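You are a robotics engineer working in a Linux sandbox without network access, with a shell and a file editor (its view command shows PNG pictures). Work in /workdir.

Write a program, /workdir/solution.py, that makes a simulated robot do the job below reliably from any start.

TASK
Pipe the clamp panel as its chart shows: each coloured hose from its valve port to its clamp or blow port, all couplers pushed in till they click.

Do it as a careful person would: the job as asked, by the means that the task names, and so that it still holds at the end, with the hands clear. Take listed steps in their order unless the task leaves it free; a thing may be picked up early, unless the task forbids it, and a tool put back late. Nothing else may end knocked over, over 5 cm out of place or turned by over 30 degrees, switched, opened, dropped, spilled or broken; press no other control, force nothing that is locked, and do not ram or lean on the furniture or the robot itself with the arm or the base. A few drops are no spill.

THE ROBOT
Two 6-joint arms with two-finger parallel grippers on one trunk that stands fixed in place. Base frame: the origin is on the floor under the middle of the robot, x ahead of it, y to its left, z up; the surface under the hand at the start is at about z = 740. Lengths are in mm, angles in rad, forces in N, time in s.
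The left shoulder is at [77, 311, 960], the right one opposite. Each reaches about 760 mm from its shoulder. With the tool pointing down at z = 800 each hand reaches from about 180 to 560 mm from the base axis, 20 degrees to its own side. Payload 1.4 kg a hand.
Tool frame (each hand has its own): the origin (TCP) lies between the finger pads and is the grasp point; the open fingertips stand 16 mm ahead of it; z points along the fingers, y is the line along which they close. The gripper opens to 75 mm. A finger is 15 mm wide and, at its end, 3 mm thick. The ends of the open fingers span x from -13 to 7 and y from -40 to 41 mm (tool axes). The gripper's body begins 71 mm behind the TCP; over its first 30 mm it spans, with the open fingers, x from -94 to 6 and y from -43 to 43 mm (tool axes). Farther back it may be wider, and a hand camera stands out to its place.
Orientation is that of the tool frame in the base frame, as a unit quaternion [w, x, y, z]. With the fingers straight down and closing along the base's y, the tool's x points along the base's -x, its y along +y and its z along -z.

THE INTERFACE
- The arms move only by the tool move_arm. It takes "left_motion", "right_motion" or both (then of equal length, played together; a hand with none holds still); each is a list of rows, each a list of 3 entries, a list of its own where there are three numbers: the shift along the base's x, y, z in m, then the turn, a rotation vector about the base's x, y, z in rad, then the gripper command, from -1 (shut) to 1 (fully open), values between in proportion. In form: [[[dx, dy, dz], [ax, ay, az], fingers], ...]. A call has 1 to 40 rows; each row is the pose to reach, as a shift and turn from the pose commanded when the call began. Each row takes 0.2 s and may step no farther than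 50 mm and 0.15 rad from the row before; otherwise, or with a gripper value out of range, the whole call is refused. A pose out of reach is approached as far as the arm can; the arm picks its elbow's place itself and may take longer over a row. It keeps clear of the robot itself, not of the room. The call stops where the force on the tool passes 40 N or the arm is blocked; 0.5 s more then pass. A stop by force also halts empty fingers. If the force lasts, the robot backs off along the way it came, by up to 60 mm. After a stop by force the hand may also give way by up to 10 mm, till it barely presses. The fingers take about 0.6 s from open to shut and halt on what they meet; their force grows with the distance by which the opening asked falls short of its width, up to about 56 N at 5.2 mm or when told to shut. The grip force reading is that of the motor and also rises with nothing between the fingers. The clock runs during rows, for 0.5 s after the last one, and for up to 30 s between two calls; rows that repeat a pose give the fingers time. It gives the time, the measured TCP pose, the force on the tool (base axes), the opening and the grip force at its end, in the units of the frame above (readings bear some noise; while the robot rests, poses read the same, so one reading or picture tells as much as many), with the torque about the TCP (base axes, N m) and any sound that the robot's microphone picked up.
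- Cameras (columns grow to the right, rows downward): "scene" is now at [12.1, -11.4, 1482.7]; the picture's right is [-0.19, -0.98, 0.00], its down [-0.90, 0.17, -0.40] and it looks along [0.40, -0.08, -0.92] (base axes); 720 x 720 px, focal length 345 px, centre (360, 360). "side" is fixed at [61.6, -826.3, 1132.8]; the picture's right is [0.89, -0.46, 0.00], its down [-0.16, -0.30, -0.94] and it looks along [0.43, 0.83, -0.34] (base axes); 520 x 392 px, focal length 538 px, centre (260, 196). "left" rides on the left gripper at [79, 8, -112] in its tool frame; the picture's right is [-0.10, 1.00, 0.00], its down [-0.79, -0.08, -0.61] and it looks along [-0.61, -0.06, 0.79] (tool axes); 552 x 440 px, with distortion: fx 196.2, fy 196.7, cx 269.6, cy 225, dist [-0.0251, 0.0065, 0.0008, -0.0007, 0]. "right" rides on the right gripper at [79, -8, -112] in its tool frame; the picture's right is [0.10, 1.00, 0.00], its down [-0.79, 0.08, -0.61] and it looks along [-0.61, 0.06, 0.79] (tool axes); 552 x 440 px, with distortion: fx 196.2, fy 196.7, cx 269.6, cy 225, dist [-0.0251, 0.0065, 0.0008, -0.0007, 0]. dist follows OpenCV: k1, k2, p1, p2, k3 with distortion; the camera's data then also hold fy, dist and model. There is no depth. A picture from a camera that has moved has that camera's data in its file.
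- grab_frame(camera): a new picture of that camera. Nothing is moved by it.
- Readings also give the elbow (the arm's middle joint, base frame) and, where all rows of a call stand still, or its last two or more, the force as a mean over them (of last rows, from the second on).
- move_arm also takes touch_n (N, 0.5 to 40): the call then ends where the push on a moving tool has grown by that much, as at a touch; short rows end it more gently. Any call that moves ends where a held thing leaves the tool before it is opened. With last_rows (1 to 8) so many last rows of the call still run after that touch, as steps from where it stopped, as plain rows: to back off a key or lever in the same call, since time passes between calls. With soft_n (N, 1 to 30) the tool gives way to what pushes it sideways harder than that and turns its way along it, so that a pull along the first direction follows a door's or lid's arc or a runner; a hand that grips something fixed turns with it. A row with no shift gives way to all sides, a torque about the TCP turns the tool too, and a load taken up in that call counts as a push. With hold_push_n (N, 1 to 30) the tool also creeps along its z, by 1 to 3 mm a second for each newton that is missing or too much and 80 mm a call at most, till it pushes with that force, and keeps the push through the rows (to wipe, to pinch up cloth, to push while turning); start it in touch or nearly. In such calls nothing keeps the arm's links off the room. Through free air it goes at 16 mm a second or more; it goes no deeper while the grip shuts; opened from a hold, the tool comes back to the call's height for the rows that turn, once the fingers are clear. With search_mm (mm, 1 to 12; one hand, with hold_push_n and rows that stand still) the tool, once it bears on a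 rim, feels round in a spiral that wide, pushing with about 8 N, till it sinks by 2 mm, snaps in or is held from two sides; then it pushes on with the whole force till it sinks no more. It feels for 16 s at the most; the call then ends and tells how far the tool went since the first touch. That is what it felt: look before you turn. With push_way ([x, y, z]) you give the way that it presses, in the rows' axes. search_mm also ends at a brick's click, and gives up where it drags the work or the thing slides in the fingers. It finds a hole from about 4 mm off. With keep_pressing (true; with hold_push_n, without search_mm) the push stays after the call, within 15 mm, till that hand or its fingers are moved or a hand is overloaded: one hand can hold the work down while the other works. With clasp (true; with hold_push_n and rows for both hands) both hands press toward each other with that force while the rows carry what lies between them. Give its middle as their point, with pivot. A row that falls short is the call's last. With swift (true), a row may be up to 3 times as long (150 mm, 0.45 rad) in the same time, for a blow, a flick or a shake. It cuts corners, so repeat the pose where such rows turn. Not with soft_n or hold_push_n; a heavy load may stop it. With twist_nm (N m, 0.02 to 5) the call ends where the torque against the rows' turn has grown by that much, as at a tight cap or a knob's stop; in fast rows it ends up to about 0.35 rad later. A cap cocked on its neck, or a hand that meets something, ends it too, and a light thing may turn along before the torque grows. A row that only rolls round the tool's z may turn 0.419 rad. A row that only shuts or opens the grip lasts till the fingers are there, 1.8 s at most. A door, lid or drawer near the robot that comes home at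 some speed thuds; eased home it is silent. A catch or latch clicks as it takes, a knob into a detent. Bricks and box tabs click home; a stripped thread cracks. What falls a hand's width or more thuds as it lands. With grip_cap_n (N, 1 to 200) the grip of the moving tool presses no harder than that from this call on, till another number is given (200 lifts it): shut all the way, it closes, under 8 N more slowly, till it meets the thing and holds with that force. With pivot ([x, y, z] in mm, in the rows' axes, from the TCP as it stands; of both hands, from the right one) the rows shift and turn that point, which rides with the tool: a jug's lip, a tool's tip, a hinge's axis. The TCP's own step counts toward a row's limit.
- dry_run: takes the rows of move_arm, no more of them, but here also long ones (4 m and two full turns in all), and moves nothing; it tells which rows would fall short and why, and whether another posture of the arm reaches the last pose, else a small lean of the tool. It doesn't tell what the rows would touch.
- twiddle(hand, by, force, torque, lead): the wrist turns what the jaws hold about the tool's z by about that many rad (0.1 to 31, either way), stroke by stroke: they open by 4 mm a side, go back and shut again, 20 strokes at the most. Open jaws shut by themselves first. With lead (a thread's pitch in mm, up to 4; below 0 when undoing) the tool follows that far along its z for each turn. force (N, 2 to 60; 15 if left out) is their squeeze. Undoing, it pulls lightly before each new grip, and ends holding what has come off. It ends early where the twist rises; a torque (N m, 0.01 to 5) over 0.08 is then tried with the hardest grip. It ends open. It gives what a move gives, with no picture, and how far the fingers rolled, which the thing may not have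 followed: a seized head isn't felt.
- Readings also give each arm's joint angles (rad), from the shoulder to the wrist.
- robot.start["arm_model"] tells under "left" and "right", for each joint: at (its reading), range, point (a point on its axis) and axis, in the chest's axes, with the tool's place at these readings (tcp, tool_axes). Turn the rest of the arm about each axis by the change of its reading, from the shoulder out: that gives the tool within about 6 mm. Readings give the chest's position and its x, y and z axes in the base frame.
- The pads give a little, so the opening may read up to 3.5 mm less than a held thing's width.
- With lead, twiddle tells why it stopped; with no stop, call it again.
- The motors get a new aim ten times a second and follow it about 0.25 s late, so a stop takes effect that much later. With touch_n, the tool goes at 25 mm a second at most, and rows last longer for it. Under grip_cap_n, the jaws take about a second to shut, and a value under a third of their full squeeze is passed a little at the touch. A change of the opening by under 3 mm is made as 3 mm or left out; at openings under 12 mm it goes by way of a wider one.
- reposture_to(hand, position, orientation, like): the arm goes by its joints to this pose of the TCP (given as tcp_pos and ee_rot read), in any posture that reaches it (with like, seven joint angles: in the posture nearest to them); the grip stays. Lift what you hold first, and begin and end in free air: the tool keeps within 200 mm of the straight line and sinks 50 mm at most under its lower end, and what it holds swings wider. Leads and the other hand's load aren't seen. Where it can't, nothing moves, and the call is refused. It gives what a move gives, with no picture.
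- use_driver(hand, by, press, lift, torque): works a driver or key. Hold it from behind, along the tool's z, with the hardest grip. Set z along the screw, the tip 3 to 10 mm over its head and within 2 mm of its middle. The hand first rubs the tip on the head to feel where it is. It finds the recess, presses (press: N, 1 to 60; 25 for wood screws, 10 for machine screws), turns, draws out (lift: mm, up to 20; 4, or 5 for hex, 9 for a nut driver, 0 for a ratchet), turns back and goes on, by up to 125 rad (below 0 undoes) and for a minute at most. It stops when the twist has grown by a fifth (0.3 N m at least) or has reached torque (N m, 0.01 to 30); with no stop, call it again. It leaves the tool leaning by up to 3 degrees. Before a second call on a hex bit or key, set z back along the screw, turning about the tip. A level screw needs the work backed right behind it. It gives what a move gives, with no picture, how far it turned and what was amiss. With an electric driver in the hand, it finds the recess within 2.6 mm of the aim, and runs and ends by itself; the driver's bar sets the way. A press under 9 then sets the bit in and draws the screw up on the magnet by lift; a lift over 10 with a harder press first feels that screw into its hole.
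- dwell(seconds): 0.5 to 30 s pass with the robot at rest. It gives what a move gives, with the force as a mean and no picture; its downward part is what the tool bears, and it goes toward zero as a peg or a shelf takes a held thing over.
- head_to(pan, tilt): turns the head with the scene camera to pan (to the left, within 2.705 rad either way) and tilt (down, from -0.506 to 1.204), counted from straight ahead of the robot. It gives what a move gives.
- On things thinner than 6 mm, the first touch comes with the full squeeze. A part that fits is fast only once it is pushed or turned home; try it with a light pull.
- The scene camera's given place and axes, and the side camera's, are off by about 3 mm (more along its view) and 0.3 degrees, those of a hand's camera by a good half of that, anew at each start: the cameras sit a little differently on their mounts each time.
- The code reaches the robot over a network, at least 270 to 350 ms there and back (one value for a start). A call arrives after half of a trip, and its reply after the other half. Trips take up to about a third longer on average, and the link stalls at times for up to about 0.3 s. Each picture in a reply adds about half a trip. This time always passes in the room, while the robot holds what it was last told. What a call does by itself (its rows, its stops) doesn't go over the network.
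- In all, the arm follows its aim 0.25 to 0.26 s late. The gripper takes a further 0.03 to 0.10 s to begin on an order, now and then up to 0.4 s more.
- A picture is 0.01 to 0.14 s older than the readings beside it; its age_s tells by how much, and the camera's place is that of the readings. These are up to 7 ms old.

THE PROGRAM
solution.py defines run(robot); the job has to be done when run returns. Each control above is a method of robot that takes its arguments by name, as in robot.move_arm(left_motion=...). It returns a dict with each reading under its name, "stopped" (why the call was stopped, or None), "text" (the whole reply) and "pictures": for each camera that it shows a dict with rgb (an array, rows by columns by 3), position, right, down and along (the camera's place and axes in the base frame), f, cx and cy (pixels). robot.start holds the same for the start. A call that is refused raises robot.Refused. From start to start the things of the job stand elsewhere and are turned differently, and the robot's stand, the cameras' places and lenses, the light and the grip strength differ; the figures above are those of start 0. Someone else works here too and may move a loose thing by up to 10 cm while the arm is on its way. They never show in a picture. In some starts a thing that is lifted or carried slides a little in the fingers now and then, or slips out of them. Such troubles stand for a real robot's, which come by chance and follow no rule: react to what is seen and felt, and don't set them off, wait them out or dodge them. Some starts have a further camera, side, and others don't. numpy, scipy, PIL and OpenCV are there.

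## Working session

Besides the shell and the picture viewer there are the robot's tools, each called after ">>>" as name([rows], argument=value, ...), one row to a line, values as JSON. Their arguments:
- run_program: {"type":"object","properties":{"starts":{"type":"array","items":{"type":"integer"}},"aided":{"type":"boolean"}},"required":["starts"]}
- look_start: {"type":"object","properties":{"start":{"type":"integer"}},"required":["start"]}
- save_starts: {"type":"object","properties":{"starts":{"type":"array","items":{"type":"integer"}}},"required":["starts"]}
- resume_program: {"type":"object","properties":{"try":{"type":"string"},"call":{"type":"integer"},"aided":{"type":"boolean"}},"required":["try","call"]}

Start 0 reads:
clock: 0.0
left_tcp_pos: [265.2, 459.4, 1013.1]
left_ee_rot: [0.0, -0.004, 1.0, 0.005]
left_force: [0.0, 0.3, 0.5]
left_wrist_torque: [0.03, -0.03, 0.03]
left_finger_gap: 75.0
left_gripper_force: 0.0
left_joint angles: [-0.564, 0.093, 0.0, 1.597, 1.447, 1.58, -0.559]
left_elbow: [97.9, 324.1, 1223.0]
right_tcp_pos: [293.7, -158.6, 974.3]
right_ee_rot: [0.001, -0.002, 1.0, 0.003]
right_force: [-1.2, 0.2, -0.3]
right_wrist_torque: [0.01, 0.0, 0.05]
right_finger_gap: 75.0
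right_gripper_force: 0.0
right_joint angles: [0.469, 0.147, 0.0, 1.689, 1.302, 1.567, 0.466]
right_elbow: [111.9, -273.0, 1221.1]
chest position: [-0.1, 0.0, 960.1]
chest axes: [[1.0, 0.0004, 0.0], [-0.0004, 1.0, 0.0], [0.0, 0.0, 1.0]]
head pan, tilt: [-0.192, 1.157]
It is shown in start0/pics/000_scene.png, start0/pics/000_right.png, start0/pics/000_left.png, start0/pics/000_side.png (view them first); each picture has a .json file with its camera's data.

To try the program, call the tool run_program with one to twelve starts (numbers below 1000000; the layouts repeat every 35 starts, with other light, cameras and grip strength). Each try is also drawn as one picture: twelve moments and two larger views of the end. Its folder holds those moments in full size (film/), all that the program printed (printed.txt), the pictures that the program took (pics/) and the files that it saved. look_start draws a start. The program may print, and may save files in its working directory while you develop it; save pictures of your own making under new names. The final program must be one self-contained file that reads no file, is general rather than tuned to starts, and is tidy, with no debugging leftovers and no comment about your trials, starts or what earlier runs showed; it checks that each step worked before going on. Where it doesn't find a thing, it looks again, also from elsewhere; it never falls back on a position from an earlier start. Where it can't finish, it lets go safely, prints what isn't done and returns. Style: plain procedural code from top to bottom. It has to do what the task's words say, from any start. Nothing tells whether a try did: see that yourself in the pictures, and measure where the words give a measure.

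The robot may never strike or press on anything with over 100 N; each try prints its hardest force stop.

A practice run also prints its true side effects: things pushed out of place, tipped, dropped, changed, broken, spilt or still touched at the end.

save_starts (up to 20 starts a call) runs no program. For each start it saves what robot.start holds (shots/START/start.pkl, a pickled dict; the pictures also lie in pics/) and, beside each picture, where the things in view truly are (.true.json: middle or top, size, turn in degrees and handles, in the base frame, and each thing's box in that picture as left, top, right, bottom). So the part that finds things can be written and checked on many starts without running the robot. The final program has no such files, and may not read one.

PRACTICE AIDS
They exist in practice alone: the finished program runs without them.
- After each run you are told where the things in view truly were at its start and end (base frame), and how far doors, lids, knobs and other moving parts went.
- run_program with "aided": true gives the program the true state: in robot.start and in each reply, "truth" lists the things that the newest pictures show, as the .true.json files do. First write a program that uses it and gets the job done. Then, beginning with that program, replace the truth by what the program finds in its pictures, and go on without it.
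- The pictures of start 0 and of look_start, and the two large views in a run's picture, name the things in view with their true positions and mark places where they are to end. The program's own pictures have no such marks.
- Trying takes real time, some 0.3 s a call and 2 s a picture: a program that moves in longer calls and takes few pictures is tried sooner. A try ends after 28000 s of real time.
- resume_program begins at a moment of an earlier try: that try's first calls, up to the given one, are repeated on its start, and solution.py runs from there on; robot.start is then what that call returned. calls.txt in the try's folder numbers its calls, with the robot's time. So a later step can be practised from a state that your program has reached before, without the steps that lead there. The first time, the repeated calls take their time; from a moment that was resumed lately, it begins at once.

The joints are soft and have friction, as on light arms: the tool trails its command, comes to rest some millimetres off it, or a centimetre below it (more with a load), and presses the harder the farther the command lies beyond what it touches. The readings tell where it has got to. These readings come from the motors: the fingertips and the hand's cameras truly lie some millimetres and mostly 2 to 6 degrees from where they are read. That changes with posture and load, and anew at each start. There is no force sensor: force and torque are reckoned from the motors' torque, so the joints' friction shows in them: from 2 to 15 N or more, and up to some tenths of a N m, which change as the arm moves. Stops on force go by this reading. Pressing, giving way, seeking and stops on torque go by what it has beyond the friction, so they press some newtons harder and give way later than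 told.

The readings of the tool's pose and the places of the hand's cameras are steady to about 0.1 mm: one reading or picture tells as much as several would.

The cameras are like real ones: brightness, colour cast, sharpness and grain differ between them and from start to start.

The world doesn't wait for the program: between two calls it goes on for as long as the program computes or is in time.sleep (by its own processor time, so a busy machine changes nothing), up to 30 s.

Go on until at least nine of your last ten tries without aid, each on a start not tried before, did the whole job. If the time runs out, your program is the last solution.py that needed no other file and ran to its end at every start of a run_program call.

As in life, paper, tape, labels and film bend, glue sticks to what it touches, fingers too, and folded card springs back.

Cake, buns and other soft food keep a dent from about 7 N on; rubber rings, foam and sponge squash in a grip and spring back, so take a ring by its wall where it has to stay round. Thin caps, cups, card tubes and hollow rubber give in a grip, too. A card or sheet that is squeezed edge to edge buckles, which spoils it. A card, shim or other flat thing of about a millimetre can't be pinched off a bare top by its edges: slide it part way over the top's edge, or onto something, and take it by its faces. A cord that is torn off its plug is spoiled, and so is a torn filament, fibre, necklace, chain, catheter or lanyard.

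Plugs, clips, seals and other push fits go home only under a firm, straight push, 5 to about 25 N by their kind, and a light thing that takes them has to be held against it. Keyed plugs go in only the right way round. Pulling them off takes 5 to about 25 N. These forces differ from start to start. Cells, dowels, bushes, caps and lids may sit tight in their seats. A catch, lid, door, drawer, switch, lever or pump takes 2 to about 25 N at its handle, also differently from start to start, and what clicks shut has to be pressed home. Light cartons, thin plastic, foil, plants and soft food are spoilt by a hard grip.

```bash
cd /workdir && ls -laR . | head -50 && cat start0/pics/*.json && nproc && free -g && python3 -c "import cv2, scipy, numpy; print(cv2.__version__, scipy.__version__, numpy.__version__)"
```

```text
.:
total 16
drwxr-xr-x  4 agent agent 4096 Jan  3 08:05 .
drwxr-xr-x 22 root  root  4096 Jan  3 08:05 ..
drwxr-xr-x  2 agent agent 4096 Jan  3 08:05 pics
drwxr-xr-x  3 agent agent 4096 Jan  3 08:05 start0

./pics:
total 8
drwxr-xr-x 2 agent agent 4096 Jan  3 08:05 .
drwxr-xr-x 4 agent agent 4096 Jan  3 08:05 ..

./start0:
total 12
drwxr-xr-x 3 agent agent 4096 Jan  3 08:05 .
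drwxr-xr-x 4 agent agent 4096 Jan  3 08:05 ..
drwxr-xr-x 2 agent agent 4096 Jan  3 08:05 pics

./start0/pics:
total 1680
drwxr-xr-x 2 agent agent   4096 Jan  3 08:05 .
drwxr-xr-x 3 agent agent   4096 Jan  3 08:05 ..
-rw-r--r-- 1 agent agent    276 Jan  1  1970 000_left.json
-rw-r--r-- 1 agent agent 372098 Jan  1  1970 000_left.png
-rw-r--r-- 1 agent agent    275 Jan  1  1970 000_right.json
-rw-r--r-- 1 agent agent 302270 Jan  1  1970 000_right.png
-rw-r--r-- 1 agent agent    194 Jan  1  1970 000_scene.json
-rw-r--r-- 1 agent agent 739642 Jan  1  1970 000_scene.png
-rw-r--r-- 1 agent agent    193 Jan  1  1970 000_side.json
-rw-r--r-- 1 agent agent 278254 Jan  1  1970 000_side.png
{"position": [186.0, 467.1, 1126.0], "right": [0.0908, 0.9958, 0.0112], "down": [0.7888, -0.0788, 0.6096], "along": [0.6079, -0.0466, -0.7927], "f": 196.2, "cx": 269.6, "cy": 225.0, "fy": 196.7, "dist": [-0.0251, 0.0065, 0.0008, -0.0007, 0], "model": "radial", "age_s": 0.127}{"position": [214.1, -167.2, 1086.9], "right": [-0.1001, 0.9949, 0.0061], "down": [0.7868, 0.0755, 0.6126], "along": [0.609, 0.0661, -0.7903], "f": 196.2, "cx": 269.6, "cy": 225.0, "fy": 196.7, "dist": [-0.0251, 0.0065, 0.0008, -0.0007, 0], "model": "radial", "age_s": 0.107}{"position": [12.1, -11.4, 1482.7], "right": [-0.1912, -0.9816, 0.0], "down": [-0.8985, 0.175, -0.4026], "along": [0.3951, -0.077, -0.9154], "f": 345.1, "cx": 360.0, "cy": 360.0, "age_s": 0.133}{"position": [61.6, -826.3, 1132.8], "right": [0.8876, -0.4607, 0.0], "down": [-0.1572, -0.3029, -0.94], "along": [0.433, 0.8343, -0.3412], "f": 538.5, "cx": 260.0, "cy": 196.0, "age_s": 0.115}2
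               total        used        free      shared  buff/cache   available
Mem:               3           0           3           0           0           3
Swap:              0           0           0
4.12.0 1.16.1 2.3.5
```

View /workdir/start0/pics/000_scene.png

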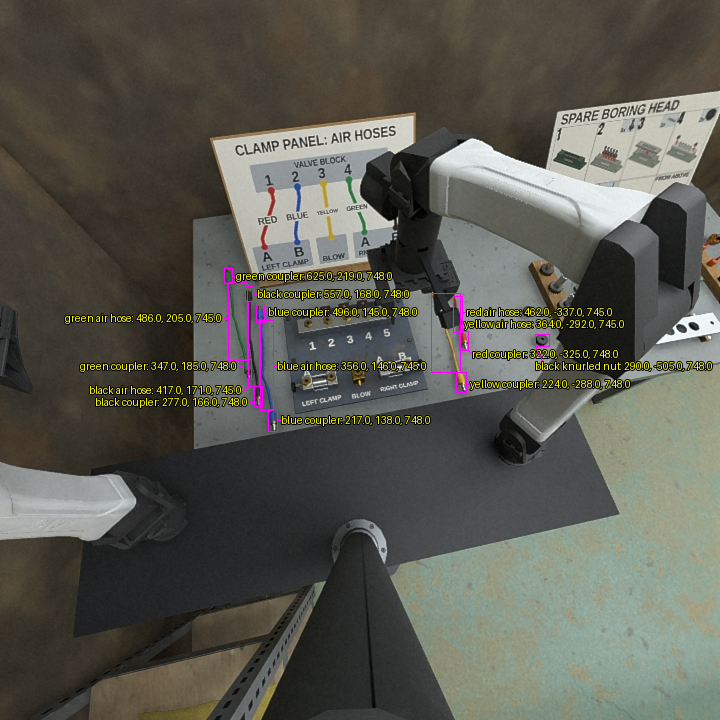

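View /workdir/start0/pics/000_right.png

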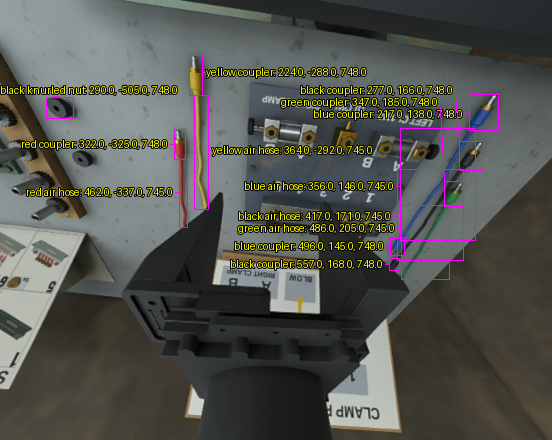

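View /workdir/start0/pics/000_left.png

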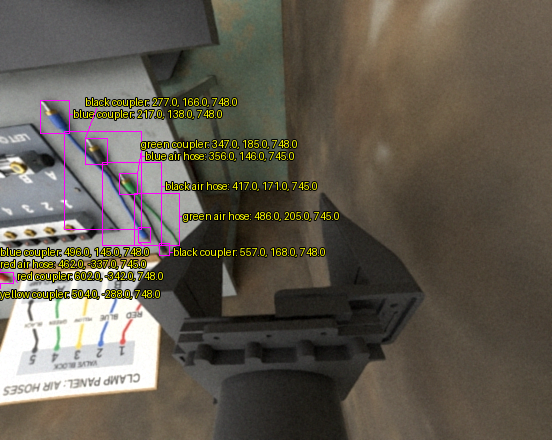

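View /workdir/start0/pics/000_side.png

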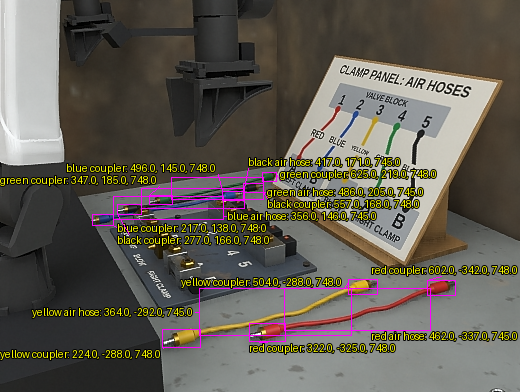

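>>> save_starts(starts=[0,1,2,3,4,5,6,7,8,9,10,11,12,13,14,15,16,17,18,19])

```text
shots/0: start.pkl, pics/000_scene.true.json, pics/000_right.true.json, pics/000_left.true.json, pics/000_side.true.json
shots/1: start.pkl, pics/000_scene.true.json, pics/000_right.true.json, pics/000_left.true.json, pics/000_side.true.json
shots/2: start.pkl, pics/000_scene.true.json, pics/000_right.true.json, pics/000_left.true.json, pics/000_side.true.json
shots/3: start.pkl, pics/000_scene.true.json, pics/000_right.true.json, pics/000_left.true.json, pics/000_side.true.json
shots/4: start.pkl, pics/000_scene.true.json, pics/000_right.true.json, pics/000_left.true.json, pics/000_side.true.json
shots/5: start.pkl, pics/000_scene.true.json, pics/000_right.true.json, pics/000_left.true.json, pics/000_side.true.json
shots/6: start.pkl, pics/000_scene.true.json, pics/000_right.true.json, pics/000_left.true.json, pics/000_side.true.json
shots/7: start.pkl, pics/000_scene.true.json, pics/000_right.true.json, pics/000_left.true.json, pics/000_side.true.json
shots/8: start.pkl, pics/000_scene.true.json, pics/000_right.true.json, pics/000_left.true.json, pics/000_side.true.json
shots/9: start.pkl, pics/000_scene.true.json, pics/000_right.true.json, pics/000_left.true.json, pics/000_side.true.json
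shots/10: start.pkl, pics/000_scene.true.json, pics/000_right.true.json, pics/000_left.true.json, pics/000_side.true.json
shots/11: start.pkl, pics/000_scene.true.json, pics/000_right.true.json, pics/000_left.true.json, pics/000_side.true.json
shots/12: start.pkl, pics/000_scene.true.json, pics/000_right.true.json, pics/000_left.true.json, pics/000_side.true.json
shots/13: start.pkl, pics/000_scene.true.json, pics/000_right.true.json, pics/000_left.true.json, pics/000_side.true.json
shots/14: start.pkl, pics/000_scene.true.json, pics/000_right.true.json, pics/000_left.true.json, pics/000_side.true.json
shots/15: start.pkl, pics/000_scene.true.json, pics/000_right.true.json, pics/000_left.true.json, pics/000_side.true.json
shots/16: start.pkl, pics/000_scene.true.json, pics/000_right.true.json, pics/000_left.true.json, pics/000_side.true.json
shots/17: start.pkl, pics/000_scene.true.json, pics/000_right.true.json, pics/000_left.true.json, pics/000_side.true.json
shots/18: start.pkl, pics/000_scene.true.json, pics/000_right.true.json, pics/000_left.true.json, pics/000_side.true.json
shots/19: start.pkl, pics/000_scene.true.json, pics/000_right.true.json, pics/000_left.true.json, pics/000_side.true.json
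```

```bash
cd /workdir && ls -R shots/0 && cat shots/0/pics/000_scene.true.json; echo; cat shots/0/pics/000_side.true.json; echo; python3 -c "
import pickle
d=pickle.load(open('shots/0/start.pkl','rb'))
for k,v in d.items():
    if k=='pictures':
        for c,p in v.items(): print(c,{a:(b if a!='rgb' else b.shape) for a,b in p.items()})
    else: print(k,':',v)
"
```

```text
shots/0:
pics
start.pkl

shots/0/pics:
000_left.json
000_left.png
000_left.true.json
000_right.json
000_right.png
000_right.true.json
000_scene.json
000_scene.png
000_scene.true.json
000_side.json
000_side.png
000_side.true.json
{"time_s": 0.0, "things": [{"name": "red air hose", "centre": [462.0, -337.0, 745.0], "corners": [[346.0, -326.0, 748.0], [578.0, -341.0, 748.0], [578.0, -341.0, 748.0], [346.0, -326.0, 748.0]], "top_z": 748.0, "box": [453, 296, 462, 332]}, {"name": "red coupler", "centre": [602.0, -342.0, 748.0], "size": [15.0, 15.0, 40.0], "yaw": -93.0, "tilt": 90, "foot_top_z": [740.0, 755.0]}, {"name": "red coupler", "centre": [322.0, -325.0, 748.0], "size": [15.0, 15.0, 40.0], "yaw": -93.0, "tilt": 90, "foot_top_z": [740.0, 755.0], "box": [459, 331, 468, 350]}, {"name": "blue air hose", "centre": [356.0, 146.0, 745.0], "corners": [[241.0, 139.0, 748.0], [241.0, 139.0, 748.0], [472.0, 144.0, 748.0], [472.0, 144.0, 748.0]], "top_z": 748.0, "box": [260, 320, 273, 410]}, {"name": "blue coupler", "centre": [496.0, 145.0, 748.0], "size": [15.0, 15.0, 40.0], "yaw": -89.0, "tilt": 90, "foot_top_z": [740.0, 755.0], "box": [256, 305, 264, 322]}, {"name": "blue coupler", "centre": [217.0, 138.0, 748.0], "size": [15.0, 15.0, 40.0], "yaw": -89.0, "tilt": 90, "foot_top_z": [740.0, 755.0], "box": [268, 409, 277, 431]}, {"name": "yellow air hose", "centre": [364.0, -292.0, 745.0], "corners": [[248.0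, -288.0, 748.0], [248.0, -288.0, 748.0], [480.0, -288.0, 748.0], [480.0, -288.0, 748.0]], "top_z": 748.0, "box": [431, 293, 460, 372]}, {"name": "yellow coupler", "centre": [504.0, -288.0, 748.0], "size": [15.0, 15.0, 40.0], "yaw": -90.0, "tilt": 90, "foot_top_z": [740.0, 755.0]}, {"name": "yellow coupler", "centre": [224.0, -288.0, 748.0], "size": [15.0, 15.0, 40.0], "yaw": -90.0, "tilt": 90, "foot_top_z": [740.0, 755.0], "box": [456, 372, 466, 392]}, {"name": "green air hose", "centre": [486.0, 205.0, 745.0], "corners": [[371.0, 187.0, 748.0], [371.0, 187.0, 748.0], [601.0, 216.0, 748.0], [601.0, 216.0, 748.0]], "top_z": 748.0, "box": [228, 282, 247, 360]}, {"name": "green coupler", "centre": [625.0, 219.0, 748.0], "size": [15.0, 15.0, 40.0], "yaw": -82.0, "tilt": 90, "foot_top_z": [740.0, 755.0], "box": [224, 268, 232, 283]}, {"name": "green coupler", "centre": [347.0, 185.0, 748.0], "size": [15.0, 15.0, 40.0], "yaw": -85.0, "tilt": 90, "foot_top_z": [740.0, 755.0], "box": [243, 359, 251, 379]}, {"name": "black air hose", "centre": [417.0, 171.0, 745.0], "corners": [[301.0, 166.0, 748.0], [301.0, 166.0, 748.0], [533.0, 168.0, 748.0], [533.0, 168.0, 748.0]], "top_z": 748.0, "box": [248, 301, 259, 386]}, {"name": "black coupler", "centre": [557.0, 168.0, 748.0], "size": [15.0, 15.0, 40.0], "yaw": -90.0, "tilt": 90, "foot_top_z": [740.0, 755.0], "box": [245, 286, 253, 301]}, {"name": "black coupler", "centre": [277.0, 166.0, 748.0], "size": [15.0, 15.0, 40.0], "yaw": -91.0, "tilt": 90, "foot_top_z": [740.0, 755.0], "box": [254, 386, 262, 406]}, {"name": "black knurled nut", "centre": [290.0, -505.0, 748.0], "size": [28.0, 28.0, 17.0], "yaw": -90.0, "tilt": 0, "foot_top_z": [740.0, 757.0], "box": [535, 334, 549, 346]}]}
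{"time_s": 0.0, "things": [{"name": "red air hose", "centre": [462.0, -337.0, 745.0], "corners": [[346.0, -326.0, 748.0], [578.0, -341.0, 748.0], [578.0, -341.0, 748.0], [346.0, -326.0, 748.0]], "top_z": 748.0, "box": [284, 288, 430, 330]}, {"name": "red coupler", "centre": [602.0, -342.0, 748.0], "size": [15.0, 15.0, 40.0], "yaw": -93.0, "tilt": 90, "foot_top_z": [740.0, 755.0], "box": [427, 280, 455, 295]}, {"name": "red coupler", "centre": [322.0, -325.0, 748.0], "size": [15.0, 15.0, 40.0], "yaw": -93.0, "tilt": 90, "foot_top_z": [740.0, 755.0], "box": [249, 323, 285, 341]}, {"name": "blue air hose", "centre": [356.0, 146.0, 745.0], "corners": [[241.0, 139.0, 748.0], [241.0, 139.0, 748.0], [472.0, 144.0, 748.0], [472.0, 144.0, 748.0]], "top_z": 748.0, "box": [113, 196, 223, 219]}, {"name": "blue coupler", "centre": [496.0, 145.0, 748.0], "size": [15.0, 15.0, 40.0], "yaw": -89.0, "tilt": 90, "foot_top_z": [740.0, 755.0], "box": [222, 191, 243, 200]}, {"name": "blue coupler", "centre": [217.0, 138.0, 748.0], "size": [15.0, 15.0, 40.0], "yaw": -89.0, "tilt": 90, "foot_top_z": [740.0, 755.0], "box": [92, 214, 113, 225]}, {"name": "yellow air hose", "centre": [364.0, -292.0, 745.0], "corners": [[248.0, -288.0, 748.0], [248.0, -288.0, 748.0], [480.0, -288.0, 748.0], [480.0, -288.0, 748.0]], "top_z": 748.0, "box": [199, 288, 351, 335]}, {"name": "yellow coupler", "centre": [504.0, -288.0, 748.0], "size": [15.0, 15.0, 40.0], "yaw": -90.0, "tilt": 90, "foot_top_z": [740.0, 755.0], "box": [348, 279, 377, 294]}, {"name": "yellow coupler", "centre": [224.0, -288.0, 748.0], "size": [15.0, 15.0, 40.0], "yaw": -90.0, "tilt": 90, "foot_top_z": [740.0, 755.0], "box": [162, 329, 200, 347]}, {"name": "green air hose", "centre": [486.0, 205.0, 745.0], "corners": [[371.0, 187.0, 748.0], [371.0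, 187.0, 748.0], [601.0, 216.0, 748.0], [601.0, 216.0, 748.0]], "top_z": 748.0, "box": [171, 177, 263, 199]}, {"name": "green coupler", "centre": [625.0, 219.0, 748.0], "size": [15.0, 15.0, 40.0], "yaw": -82.0, "tilt": 90, "foot_top_z": [740.0, 755.0], "box": [262, 172, 276, 181]}, {"name": "green coupler", "centre": [347.0, 185.0, 748.0], "size": [15.0, 15.0, 40.0], "yaw": -85.0, "tilt": 90, "foot_top_z": [740.0, 755.0], "box": [149, 195, 172, 204]}, {"name": "black air hose", "centre": [417.0, 171.0, 745.0], "corners": [[301.0, 166.0, 748.0], [301.0, 166.0, 748.0], [533.0, 168.0, 748.0], [533.0, 168.0, 748.0]], "top_z": 748.0, "box": [141, 188, 244, 208]}, {"name": "black coupler", "centre": [557.0, 168.0, 748.0], "size": [15.0, 15.0, 40.0], "yaw": -90.0, "tilt": 90, "foot_top_z": [740.0, 755.0], "box": [243, 183, 263, 192]}, {"name": "black coupler", "centre": [277.0, 166.0, 748.0], "size": [15.0, 15.0, 40.0], "yaw": -91.0, "tilt": 90, "foot_top_z": [740.0, 755.0], "box": [117, 204, 141, 214]}, {"name": "black knurled nut", "centre": [290.0, -505.0, 748.0], "size": [28.0, 28.0, 17.0], "yaw": -90.0, "tilt": 0, "foot_top_z": [740.0, 757.0]}]}
stopped : None
text : clock: 0.0
left_tcp_pos: [265.2, 459.4, 1013.1]
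left_ee_rot: [0.0, -0.004, 1.0, 0.005]
left_force: [0.0, 0.3, 0.5]
left_wrist_torque: [0.03, -0.03, 0.03]
left_finger_gap: 75.0
left_gripper_force: 0.0
left_joint angles: [-0.564, 0.093, 0.0, 1.597, 1.447, 1.58, -0.559]
left_elbow: [97.9, 324.1, 1223.0]
right_tcp_pos: [293.7, -158.6, 974.3]
right_ee_rot: [0.001, -0.002, 1.0, 0.003]
right_force: [-1.2, 0.2, -0.3]
right_wrist_torque: [0.01, 0.0, 0.05]
right_finger_gap: 75.0
right_gripper_force: 0.0
right_joint angles: [0.469, 0.147, 0.0, 1.689, 1.302, 1.567, 0.466]
right_elbow: [111.9, -273.0, 1221.1]
chest position: [-0.1, 0.0, 960.1]
chest axes: [[1.0, 0.0004, 0.0], [-0.0004, 1.0, 0.0], [0.0, 0.0, 1.0]]
head pan, tilt: [-0.192, 1.157]
clock : 0.0
left_tcp_pos : [265.2, 459.4, 1013.1]
left_ee_rot : [0.0, -0.004, 1.0, 0.005]
left_force : [0.0, 0.3, 0.5]
left_wrist_torque : [0.03, -0.03, 0.03]
left_finger_gap : 75.0
left_gripper_force : 0.0
left_joint angles : [-0.564, 0.093, 0.0, 1.597, 1.447, 1.58, -0.559]
left_elbow : [97.9, 324.1, 1223.0]
right_tcp_pos : [293.7, -158.6, 974.3]
right_ee_rot : [0.001, -0.002, 1.0, 0.003]
right_force : [-1.2, 0.2, -0.3]
right_wrist_torque : [0.01, 0.0, 0.05]
right_finger_gap : 75.0
right_gripper_force : 0.0
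right_joint angles : [0.469, 0.147, 0.0, 1.689, 1.302, 1.567, 0.466]
right_elbow : [111.9, -273.0, 1221.1]
chest position : [-0.1, 0.0, 960.1]
chest axes : [[1.0, 0.0004, 0.0], [-0.0004, 1.0, 0.0], [0.0, 0.0, 1.0]]
head pan, tilt : [-0.192, 1.157]
scene {'position': array([  12.1,  -11.4, 1482.7]), 'right': array([-0.1912, -0.9816,  0.    ]), 'down': array([-0.8985,  0.175 , -0.4026]), 'along': array([ 0.3951, -0.077 , -0.9154]), 'f': 345.1, 'cx': 360.0, 'cy': 360.0, 'age_s': 0.133, 'rgb': (720, 720, 3)}
right {'position': array([ 214.1, -167.2, 1086.9]), 'right': array([-0.1001,  0.9949,  0.0061]), 'down': array([0.7868, 0.0755, 0.6126]), 'along': array([ 0.609 ,  0.0661, -0.7903]), 'f': 196.2, 'cx': 269.6, 'cy': 225.0, 'fy': 196.7, 'dist': array([-0.0251,  0.0065,  0.0008, -0.0007,  0.    ]), 'model': 'radial', 'age_s': 0.107, 'rgb': (440, 552, 3)}
left {'position': array([ 186. ,  467.1, 1126. ]), 'right': array([0.0908, 0.9958, 0.0112]), 'down': array([ 0.7888, -0.0788,  0.6096]), 'along': array([ 0.6079, -0.0466, -0.7927]), 'f': 196.2, 'cx': 269.6, 'cy': 225.0, 'fy': 196.7, 'dist': array([-0.0251,  0.0065,  0.0008, -0.0007,  0.    ]), 'model': 'radial', 'age_s': 0.127, 'rgb': (440, 552, 3)}
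side {'position': array([  61.6, -826.3, 1132.8]), 'right': array([ 0.8876, -0.4607,  0.    ]), 'down': array([-0.1572, -0.3029, -0.94  ]), 'along': array([ 0.433 ,  0.8343, -0.3412]), 'f': 538.5, 'cx': 260.0, 'cy': 196.0, 'age_s': 0.115, 'rgb': (392, 520, 3)}
arm_model : {'left': {'at': [-0.56444, 0.09303, 0.0, 1.59663, 1.44688, 1.58022, -0.55798], 'range': [[-2.58309, 3.01942], [-1.53589, 2.05949], [0.0, 0.0], [0.03491, 3.05433], [-1.53589, 1.53589], [0.03491, 3.10669], [-2.05949, 2.05949]], 'point': [[60.0, 300.0, -40.9], [76.9, 310.7, 0.0], [76.9, 310.7, 0.0], [97.6, 323.8, 262.9], [309.2, 457.7, 293.4], [342.9, 479.1, 219.6], [309.5, 458.3, 184.1]], 'axis': [[0.0, 0.0, -1.0], [-0.5349, 0.8449, 0.0], [0.0, 0.0, 0.0], [-0.5349, 0.8449, 0.0], [-0.5349, 0.8449, 0.0], [0.8449, 0.5349, 0.005], [0.0008, -0.0106, 0.9999]], 'slides': [False, False, False, False, False, False, False], 'tcp': [265.4, 459.4, 53.1], 'tool_axes': [[-1.0, -0.0066, 0.0007], [-0.0065, 0.9999, 0.0106], [-0.0008, 0.0106, -0.9999]]}, 'right': {'at': [0.4688, 0.14661, 0.0, 1.69035, 1.30114, 1.56661, 0.46618], 'range': [[-2.58309, 3.01942], [-1.53589, 2.05949], [0.0, 0.0], [0.03491, 3.05433], [-1.53589, 1.53589], [0.03491, 3.10669], [-2.05949, 2.05949]], 'point': [[60.0, -300.0, -40.9], [77.8, -290.9, 0.0], [77.8, -290.9, 0.0], [112.2, -273.5, 261.2], [337.2, -159.6, 254.6], [372.7, -141.7, 180.8], [337.5, -159.3, 145.3]], 'axis': [[0.0, 0.0, 1.0], [-0.4518, 0.8921, 0.0], [0.0, 0.0, 0.0], [-0.4518, 0.8921, 0.0], [-0.4518, 0.8921, 0.0], [-0.8921, -0.4518, -0.0034], [0.0012, 0.0053, -1.0]], 'slides': [False, False, False, False, False, False, False], 'tcp': [293.6, -158.7, 14.3], 'tool_axes': [[-1.0, -0.0026, -0.0012], [-0.0026, 1.0, 0.0053], [0.0012, 0.0053, -1.0]]}}
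```

View /workdir/shots/0/pics/000_scene.png

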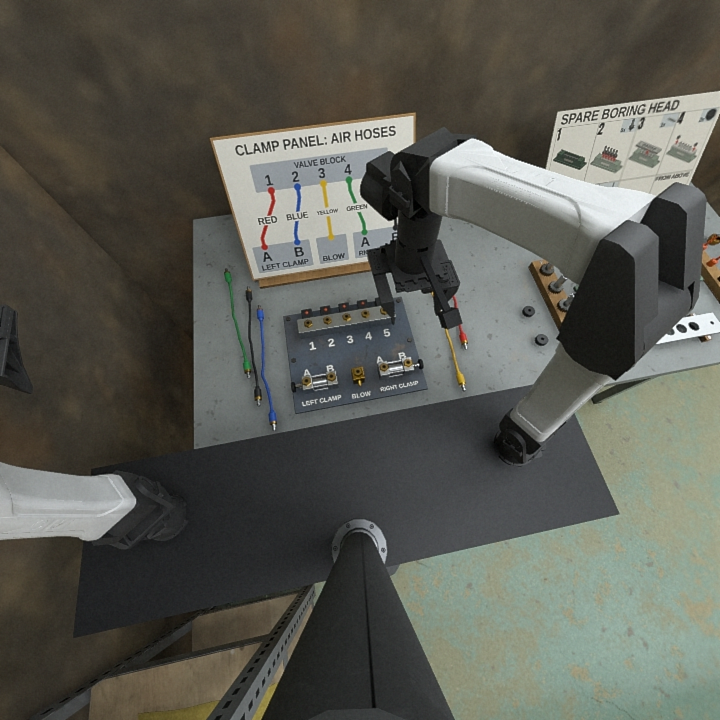

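>>> save_starts(starts=[20,21,22,23,24,25,26,27,28,29,30,31,32,33,34])

```text
shots/20: start.pkl, pics/000_scene.true.json, pics/000_right.true.json, pics/000_left.true.json, pics/000_side.true.json
shots/21: start.pkl, pics/000_scene.true.json, pics/000_right.true.json, pics/000_left.true.json, pics/000_side.true.json
shots/22: start.pkl, pics/000_scene.true.json, pics/000_right.true.json, pics/000_left.true.json, pics/000_side.true.json
shots/23: start.pkl, pics/000_scene.true.json, pics/000_right.true.json, pics/000_left.true.json, pics/000_side.true.json
shots/24: start.pkl, pics/000_scene.true.json, pics/000_right.true.json, pics/000_left.true.json, pics/000_side.true.json
shots/25: start.pkl, pics/000_scene.true.json, pics/000_right.true.json, pics/000_left.true.json, pics/000_side.true.json
shots/26: start.pkl, pics/000_scene.true.json, pics/000_right.true.json, pics/000_left.true.json, pics/000_side.true.json
shots/27: start.pkl, pics/000_scene.true.json, pics/000_right.true.json, pics/000_left.true.json, pics/000_side.true.json
shots/28: start.pkl, pics/000_scene.true.json, pics/000_right.true.json, pics/000_left.true.json, pics/000_side.true.json
shots/29: start.pkl, pics/000_scene.true.json, pics/000_right.true.json, pics/000_left.true.json, pics/000_side.true.json
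shots/30: start.pkl, pics/000_scene.true.json, pics/000_right.true.json, pics/000_left.true.json, pics/000_side.true.json
shots/31: start.pkl, pics/000_scene.true.json, pics/000_right.true.json, pics/000_left.true.json, pics/000_side.true.json
shots/32: start.pkl, pics/000_scene.true.json, pics/000_right.true.json, pics/000_left.true.json, pics/000_side.true.json
shots/33: start.pkl, pics/000_scene.true.json, pics/000_right.true.json, pics/000_left.true.json, pics/000_side.true.json
shots/34: start.pkl, pics/000_scene.true.json, pics/000_right.true.json, pics/000_left.true.json, pics/000_side.true.json
```

```bash
cd /workdir && mkdir -p dev view && cat > dev/mont.py <<'E'
import pickle,cv2,numpy as np,sys
def load(s): return pickle.load(open(f'/workdir/shots/{s}/start.pkl','rb'))
if __name__=='__main__':
    for g in range(2):
        ims=[]
        for s in range(g*9,g*9+9):
            d=load(s); im=d['pictures']['scene']['rgb'][80:480,110:610].copy()
            cv2.putText(im,str(s),(5,25),0,0.8,(255,255,0),2)
            ims.append(im)
        M=np.vstack([np.hstack(ims[i*3:i*3+3]) for i in range(3)])
        cv2.imwrite(f'view/m{g}.png',M[:,:,::-1])
E
python3 dev/mont.py
```

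```text
(no output)
```

View /workdir/view/m0.png

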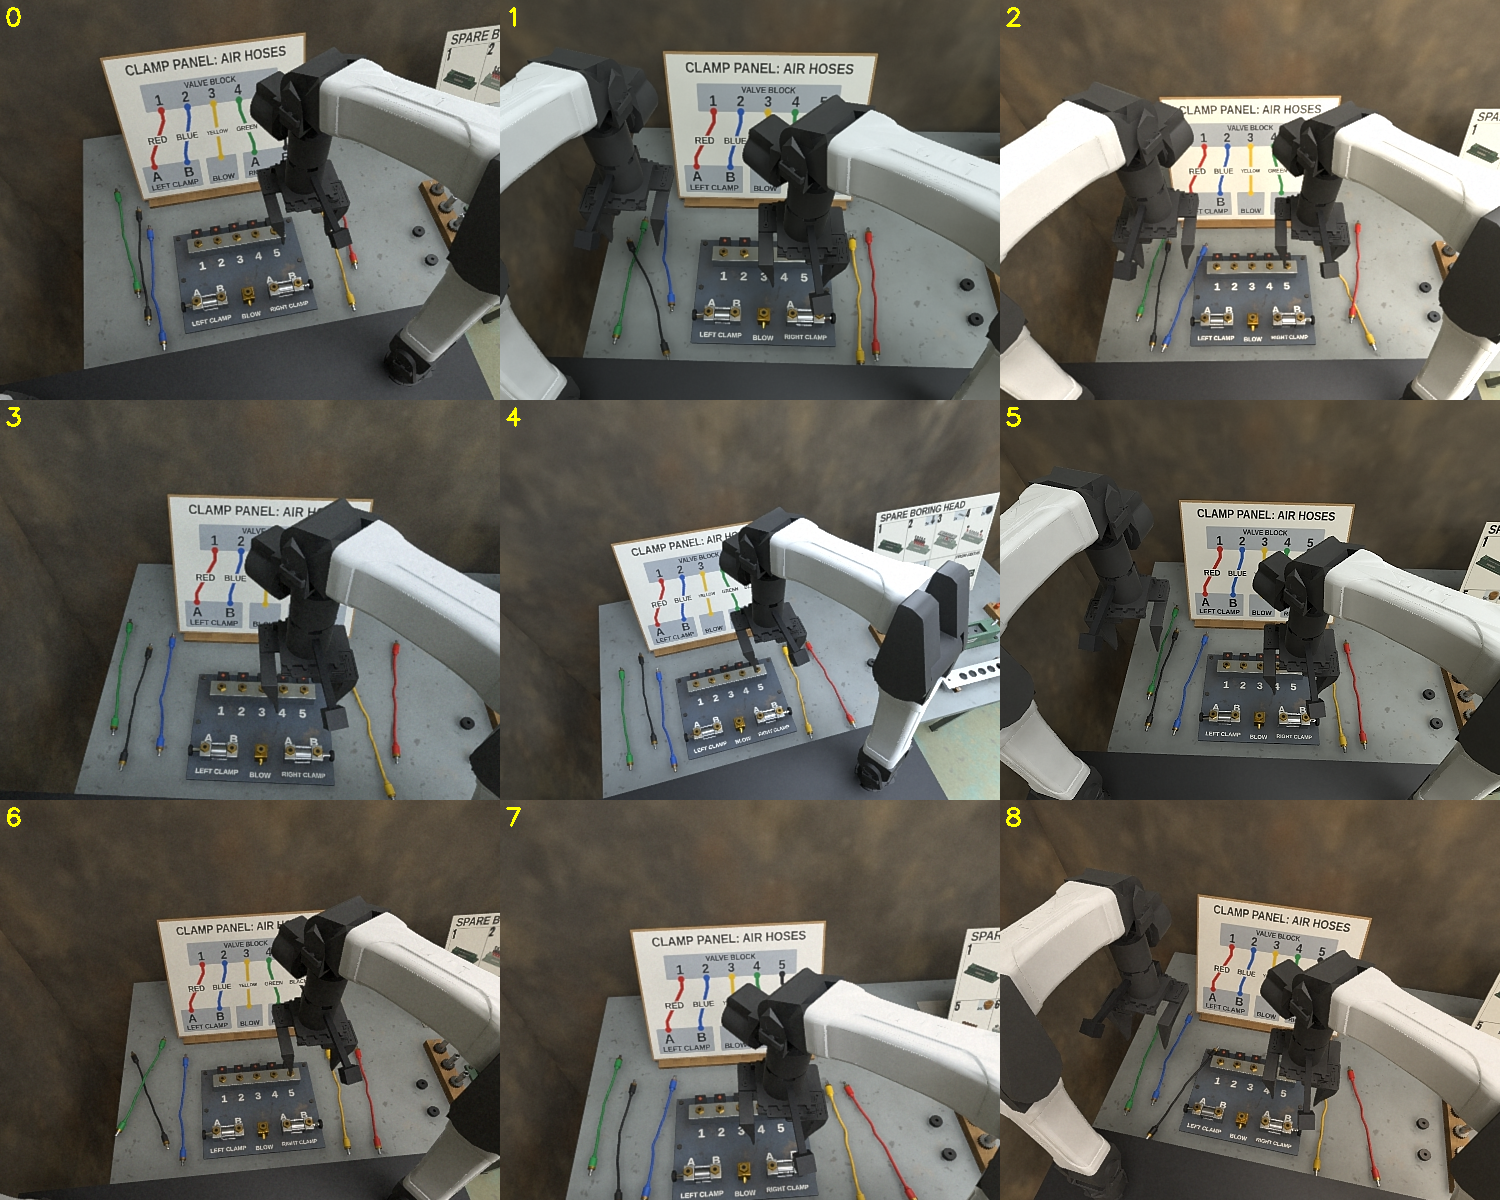

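View /workdir/view/m1.png

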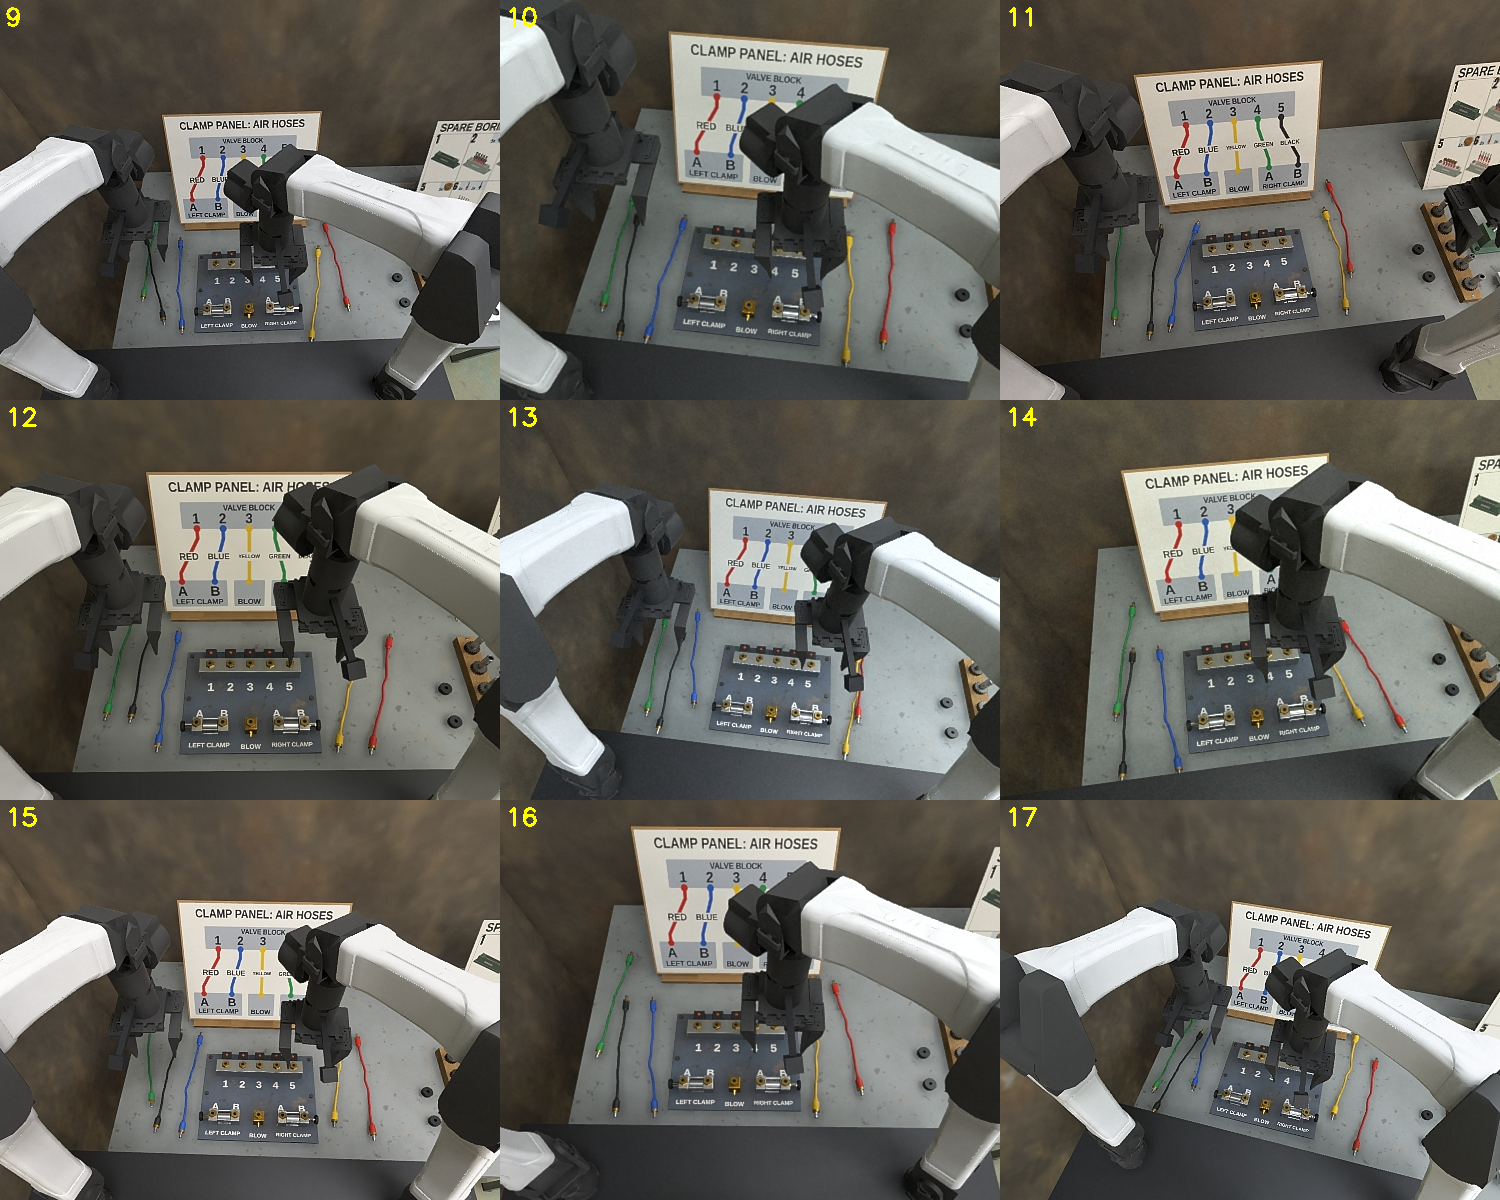

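```bash
cd /workdir && cat > dev/mont2.py <<'E'
import pickle,cv2,numpy as np,sys,json,glob
from mont import load
ims=[]
for s in range(18,35):
    d=load(s); im=d['pictures']['scene']['rgb'][100:480,160:560].copy()
    cv2.putText(im,str(s),(5,25),0,0.8,(255,255,0),2)
    ims.append(im)
ims+= [ims[0]*0]*3
M=np.vstack([np.hstack(ims[i*5:i*5+5]) for i in range(4)])
cv2.imwrite(f'/workdir/view/m2.png',cv2.resize(M[:,:,::-1],None,fx=0.8,fy=0.8,interpolation=cv2.INTER_AREA))
for s in range(35):
    d=load(s); T={}
    for f in glob.glob(f'/workdir/shots/{s}/pics/*.true.json'):
        for t in json.load(open(f))['things']:
            T[(t['name'],tuple(t['centre']))]=t
    out=[]
    for c in ['green','black','blue','yellow','red']:
        out.append(c[:3]+' '+' '.join('(%d,%d)'%tuple(k[1][:2]) for k in sorted(T) if k[0]==c+' coupler'))
    p=d['pictures']
    print(s,' '.join(out),'z',[t['foot_top_z'][0] for t in T.values() if 'coupler' in t['name']][0],'f',p['scene']['f'],p['left']['f'],'side' in p,d['chest position'][2], p['scene']['position'][2])
print(set(k[0] for k in T))
E
cd dev && python3 mont2.py
```

```text
0 gre (347,185) (625,219) bla (277,166) (557,168) blu (217,138) (496,145) yel (224,-288) (504,-288) red (322,-325) (602,-342) z 740.0 f 345.1 196.2 True 960.1 1482.7
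1 gre (237,295) (517,279) bla (205,188) (459,304) blu (312,189) (587,240) yel (198,-206) (477,-215) red (217,-240) (497,-255) z 740.0 f 366.5 196.2 True 960.1 1484.9
2 gre (306,271) (583,228) bla (233,228) (513,221) blu (229,198) (498,119) yel (228,-292) (496,-210) red (296,-255) (569,-316) z 740.0 f 318.1 196.2 True 959.9 1486.3
3 gre (332,309) (611,334) bla (255,274) (535,270) blu (290,203) (570,218) yel (212,-268) (487,-212) red (295,-292) (572,-335) z 740.0 f 371.0 196.2 True 960.1 1490.6
4 gre (258,237) (538,243) bla (296,171) (576,182) blu (224,127) (504,136) yel (214,-240) (493,-263) red (210,-364) (489,-340) z 740.0 f 282.8 196.2 True 959.9 1488.0
5 gre (349,280) (628,254) bla (263,268) (542,240) blu (255,198) (531,152) yel (228,-218) (506,-186) red (238,-268) (518,-256) z 740.0 f 304.5 196.2 True 959.9 1486.2
6 gre (320,297) (583,199) bla (276,180) (538,280) blu (233,138) (513,133) yel (222,-262) (501,-277) red (215,-337) (494,-362) z 740.0 f 308.2 196.2 True 960.0 1488.5
7 gre (319,314) (598,293) bla (240,248) (518,248) blu (247,195) (523,149) yel (200,-244) (480,-229) red (204,-349) (474,-275) z 740.0 f 359.5 196.2 True 960.2 1493.5
8 gre (253,386) (533,398) bla (201,304) (464,211) blu (294,328) (574,319) yel (205,-107) (485,-100) red (213,-246) (482,-169) z 740.0 f 309.1 196.2 True 959.8 1487.0
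9 gre (341,293) (621,285) bla (270,229) (538,310) blu (242,175) (521,199) yel (201,-177) (474,-235) red (291,-292) (570,-271) z 740.0 f 278.5 196.2 True 960.0 1485.5
10 gre (262,346) (542,352) bla (205,296) (483,329) blu (204,238) (484,218) yel (203,-162) (483,-166) red (251,-237) (529,-266) z 740.0 f 373.1 196.2 True 960.0 1483.9
11 gre (281,278) (561,271) bla (236,194) (515,166) blu (249,145) (516,67) yel (237,-277) (516,-290) red (333,-313) (612,-321) z 740.0 f 319.1 196.2 True 960.0 1482.7
12 gre (319,307) (598,285) bla (314,252) (593,228) blu (247,186) (527,166) yel (244,-197) (515,-267) red (239,-267) (505,-354) z 740.0 f 355.8 196.2 True 959.9 1486.5
13 gre (257,304) (536,329) bla (215,264) (495,265) blu (293,191) (569,238) yel (210,-197) (488,-235) red (307,-230) (586,-249) z 740.0 f 306.9 196.2 True 960.0 1485.2
14 gre (337,242) (615,209) bla (201,226) (480,208) blu (199,112) (477,145) yel (254,-284) (527,-220) red (227,-368) (500,-307) z 740.0 f 358.5 196.2 True 960.0 1485.3
15 gre (326,272) (601,327) bla (258,247) (537,226) blu (247,182) (527,165) yel (287,-204) (565,-240) red (256,-297) (536,-294) z 740.0 f 304.6 196.2 True 959.7 1486.2
16 gre (369,368) (647,332) bla (225,305) (505,322) blu (225,219) (503,254) yel (229,-142) (508,-150) red (282,-247) (560,-210) z 740.0 f 340.3 196.2 True 960.0 1480.2
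17 gre (262,368) (541,340) bla (199,342) (475,299) blu (298,260) (578,272) yel (312,-152) (589,-192) red (228,-221) (506,-257) z 740.0 f 275.3 196.2 True 959.9 1484.8
18 gre (231,253) (511,260) bla (320,186) (599,167) blu (243,120) (516,68) yel (239,-274) (514,-222) red (283,-350) (562,-321) z 740.0 f 307.9 196.2 True 960.0 1485.8
19 gre (262,293) (541,309) bla (227,234) (507,251) blu (252,178) (529,135) yel (226,-186) (506,-207) red (235,-286) (513,-254) z 740.0 f 343.6 196.2 True 960.2 1484.7
20 gre (290,300) (569,269) bla (228,272) (507,256) blu (238,208) (518,201) yel (199,-237) (479,-234) red (253,-273) (533,-283) z 740.0 f 366.7 196.2 True 960.2 1485.0
21 gre (230,299) (510,289) bla (301,252) (580,278) blu (314,186) (592,220) yel (201,-199) (480,-225) red (288,-302) (564,-254) z 740.0 f 348.5 196.2 True 959.9 1482.3
22 gre (275,294) (554,313) bla (197,223) (477,233) blu (241,181) (519,148) yel (225,-239) (506,-231) red (349,-378) (598,-251) z 737.0 f 348.9 196.2 True 960.0 1481.8
23 gre (223,360) (502,383) bla (214,255) (491,295) blu (295,227) (570,276) yel (205,-151) (478,-200) red (317,-216) (590,-276) z 740.0 f 362.7 196.2 True 959.8 1484.5
24 gre (294,333) (574,335) bla (227,267) (506,239) blu (292,170) (568,215) yel (206,-230) (485,-198) red (240,-291) (518,-257) z 740.0 f 270.3 196.2 True 960.1 1480.2
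25 gre (207,371) (485,337) bla (246,289) (526,295) blu (250,247) (526,199) yel (210,-165) (490,-154) red (356,-197) (636,-192) z 740.0 f 317.6 196.2 True 960.0 1483.3
26 gre (286,302) (566,305) bla (320,231) (599,225) blu (201,178) (480,202) yel (239,-185) (519,-181) red (269,-271) (548,-287) z 740.0 f 318.1 196.2 True 959.9 1487.4
27 gre (329,329) (609,315) bla (213,242) (492,214) blu (250,185) (527,147) yel (307,-206) (579,-274) red (246,-284) (523,-325) z 740.0 f 298.7 196.2 True 960.0 1485.1
28 gre (295,300) (575,303) bla (304,220) (582,261) blu (242,172) (521,149) yel (246,-229) (523,-182) red (283,-296) (563,-295) z 740.0 f 291.5 196.2 True 960.1 1486.3
29 gre (294,271) (572,237) bla (231,234) (510,211) blu (242,193) (521,167) yel (258,-289) (528,-215) red (226,-342) (500,-283) z 740.0 f 298.2 196.2 True 959.9 1484.1
30 gre (209,242) (488,269) bla (185,189) (465,180) blu (190,127) (470,142) yel (173,-253) (453,-268) red (226,-310) (506,-301) z 740.0 f 342.0 196.2 True 960.0 1483.0
31 gre (237,372) (516,343) bla (205,304) (477,241) blu (252,225) (525,290) yel (237,-165) (513,-214) red (186,-209) (452,-298) z 740.0 f 324.5 196.2 True 960.2 1483.1
32 gre (307,171) (580,207) bla (216,245) (490,190) blu (207,149) (487,138) yel (218,-281) (499,-272) red (327,-417) (579,-297) z 737.0 f 274.9 196.2 True 960.0 1493.3
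33 gre (251,282) (530,271) bla (329,194) (607,224) blu (336,123) (611,177) yel (269,-273) (545,-321) red (202,-349) (476,-293) z 739.0 f 273.1 196.2 True 960.1 1494.6
34 gre (302,309) (582,311) bla (325,268) (605,258) blu (221,198) (499,164) yel (265,-227) (545,-235) red (346,-262) (626,-258) z 740.0 f 323.9 196.2 True 960.1 1487.5
{'blue air hose', 'black coupler', 'red coupler', 'yellow coupler', 'yellow air hose', 'green coupler', 'green air hose', 'blue coupler', 'black knurled nut', 'black air hose', 'red air hose'}
```

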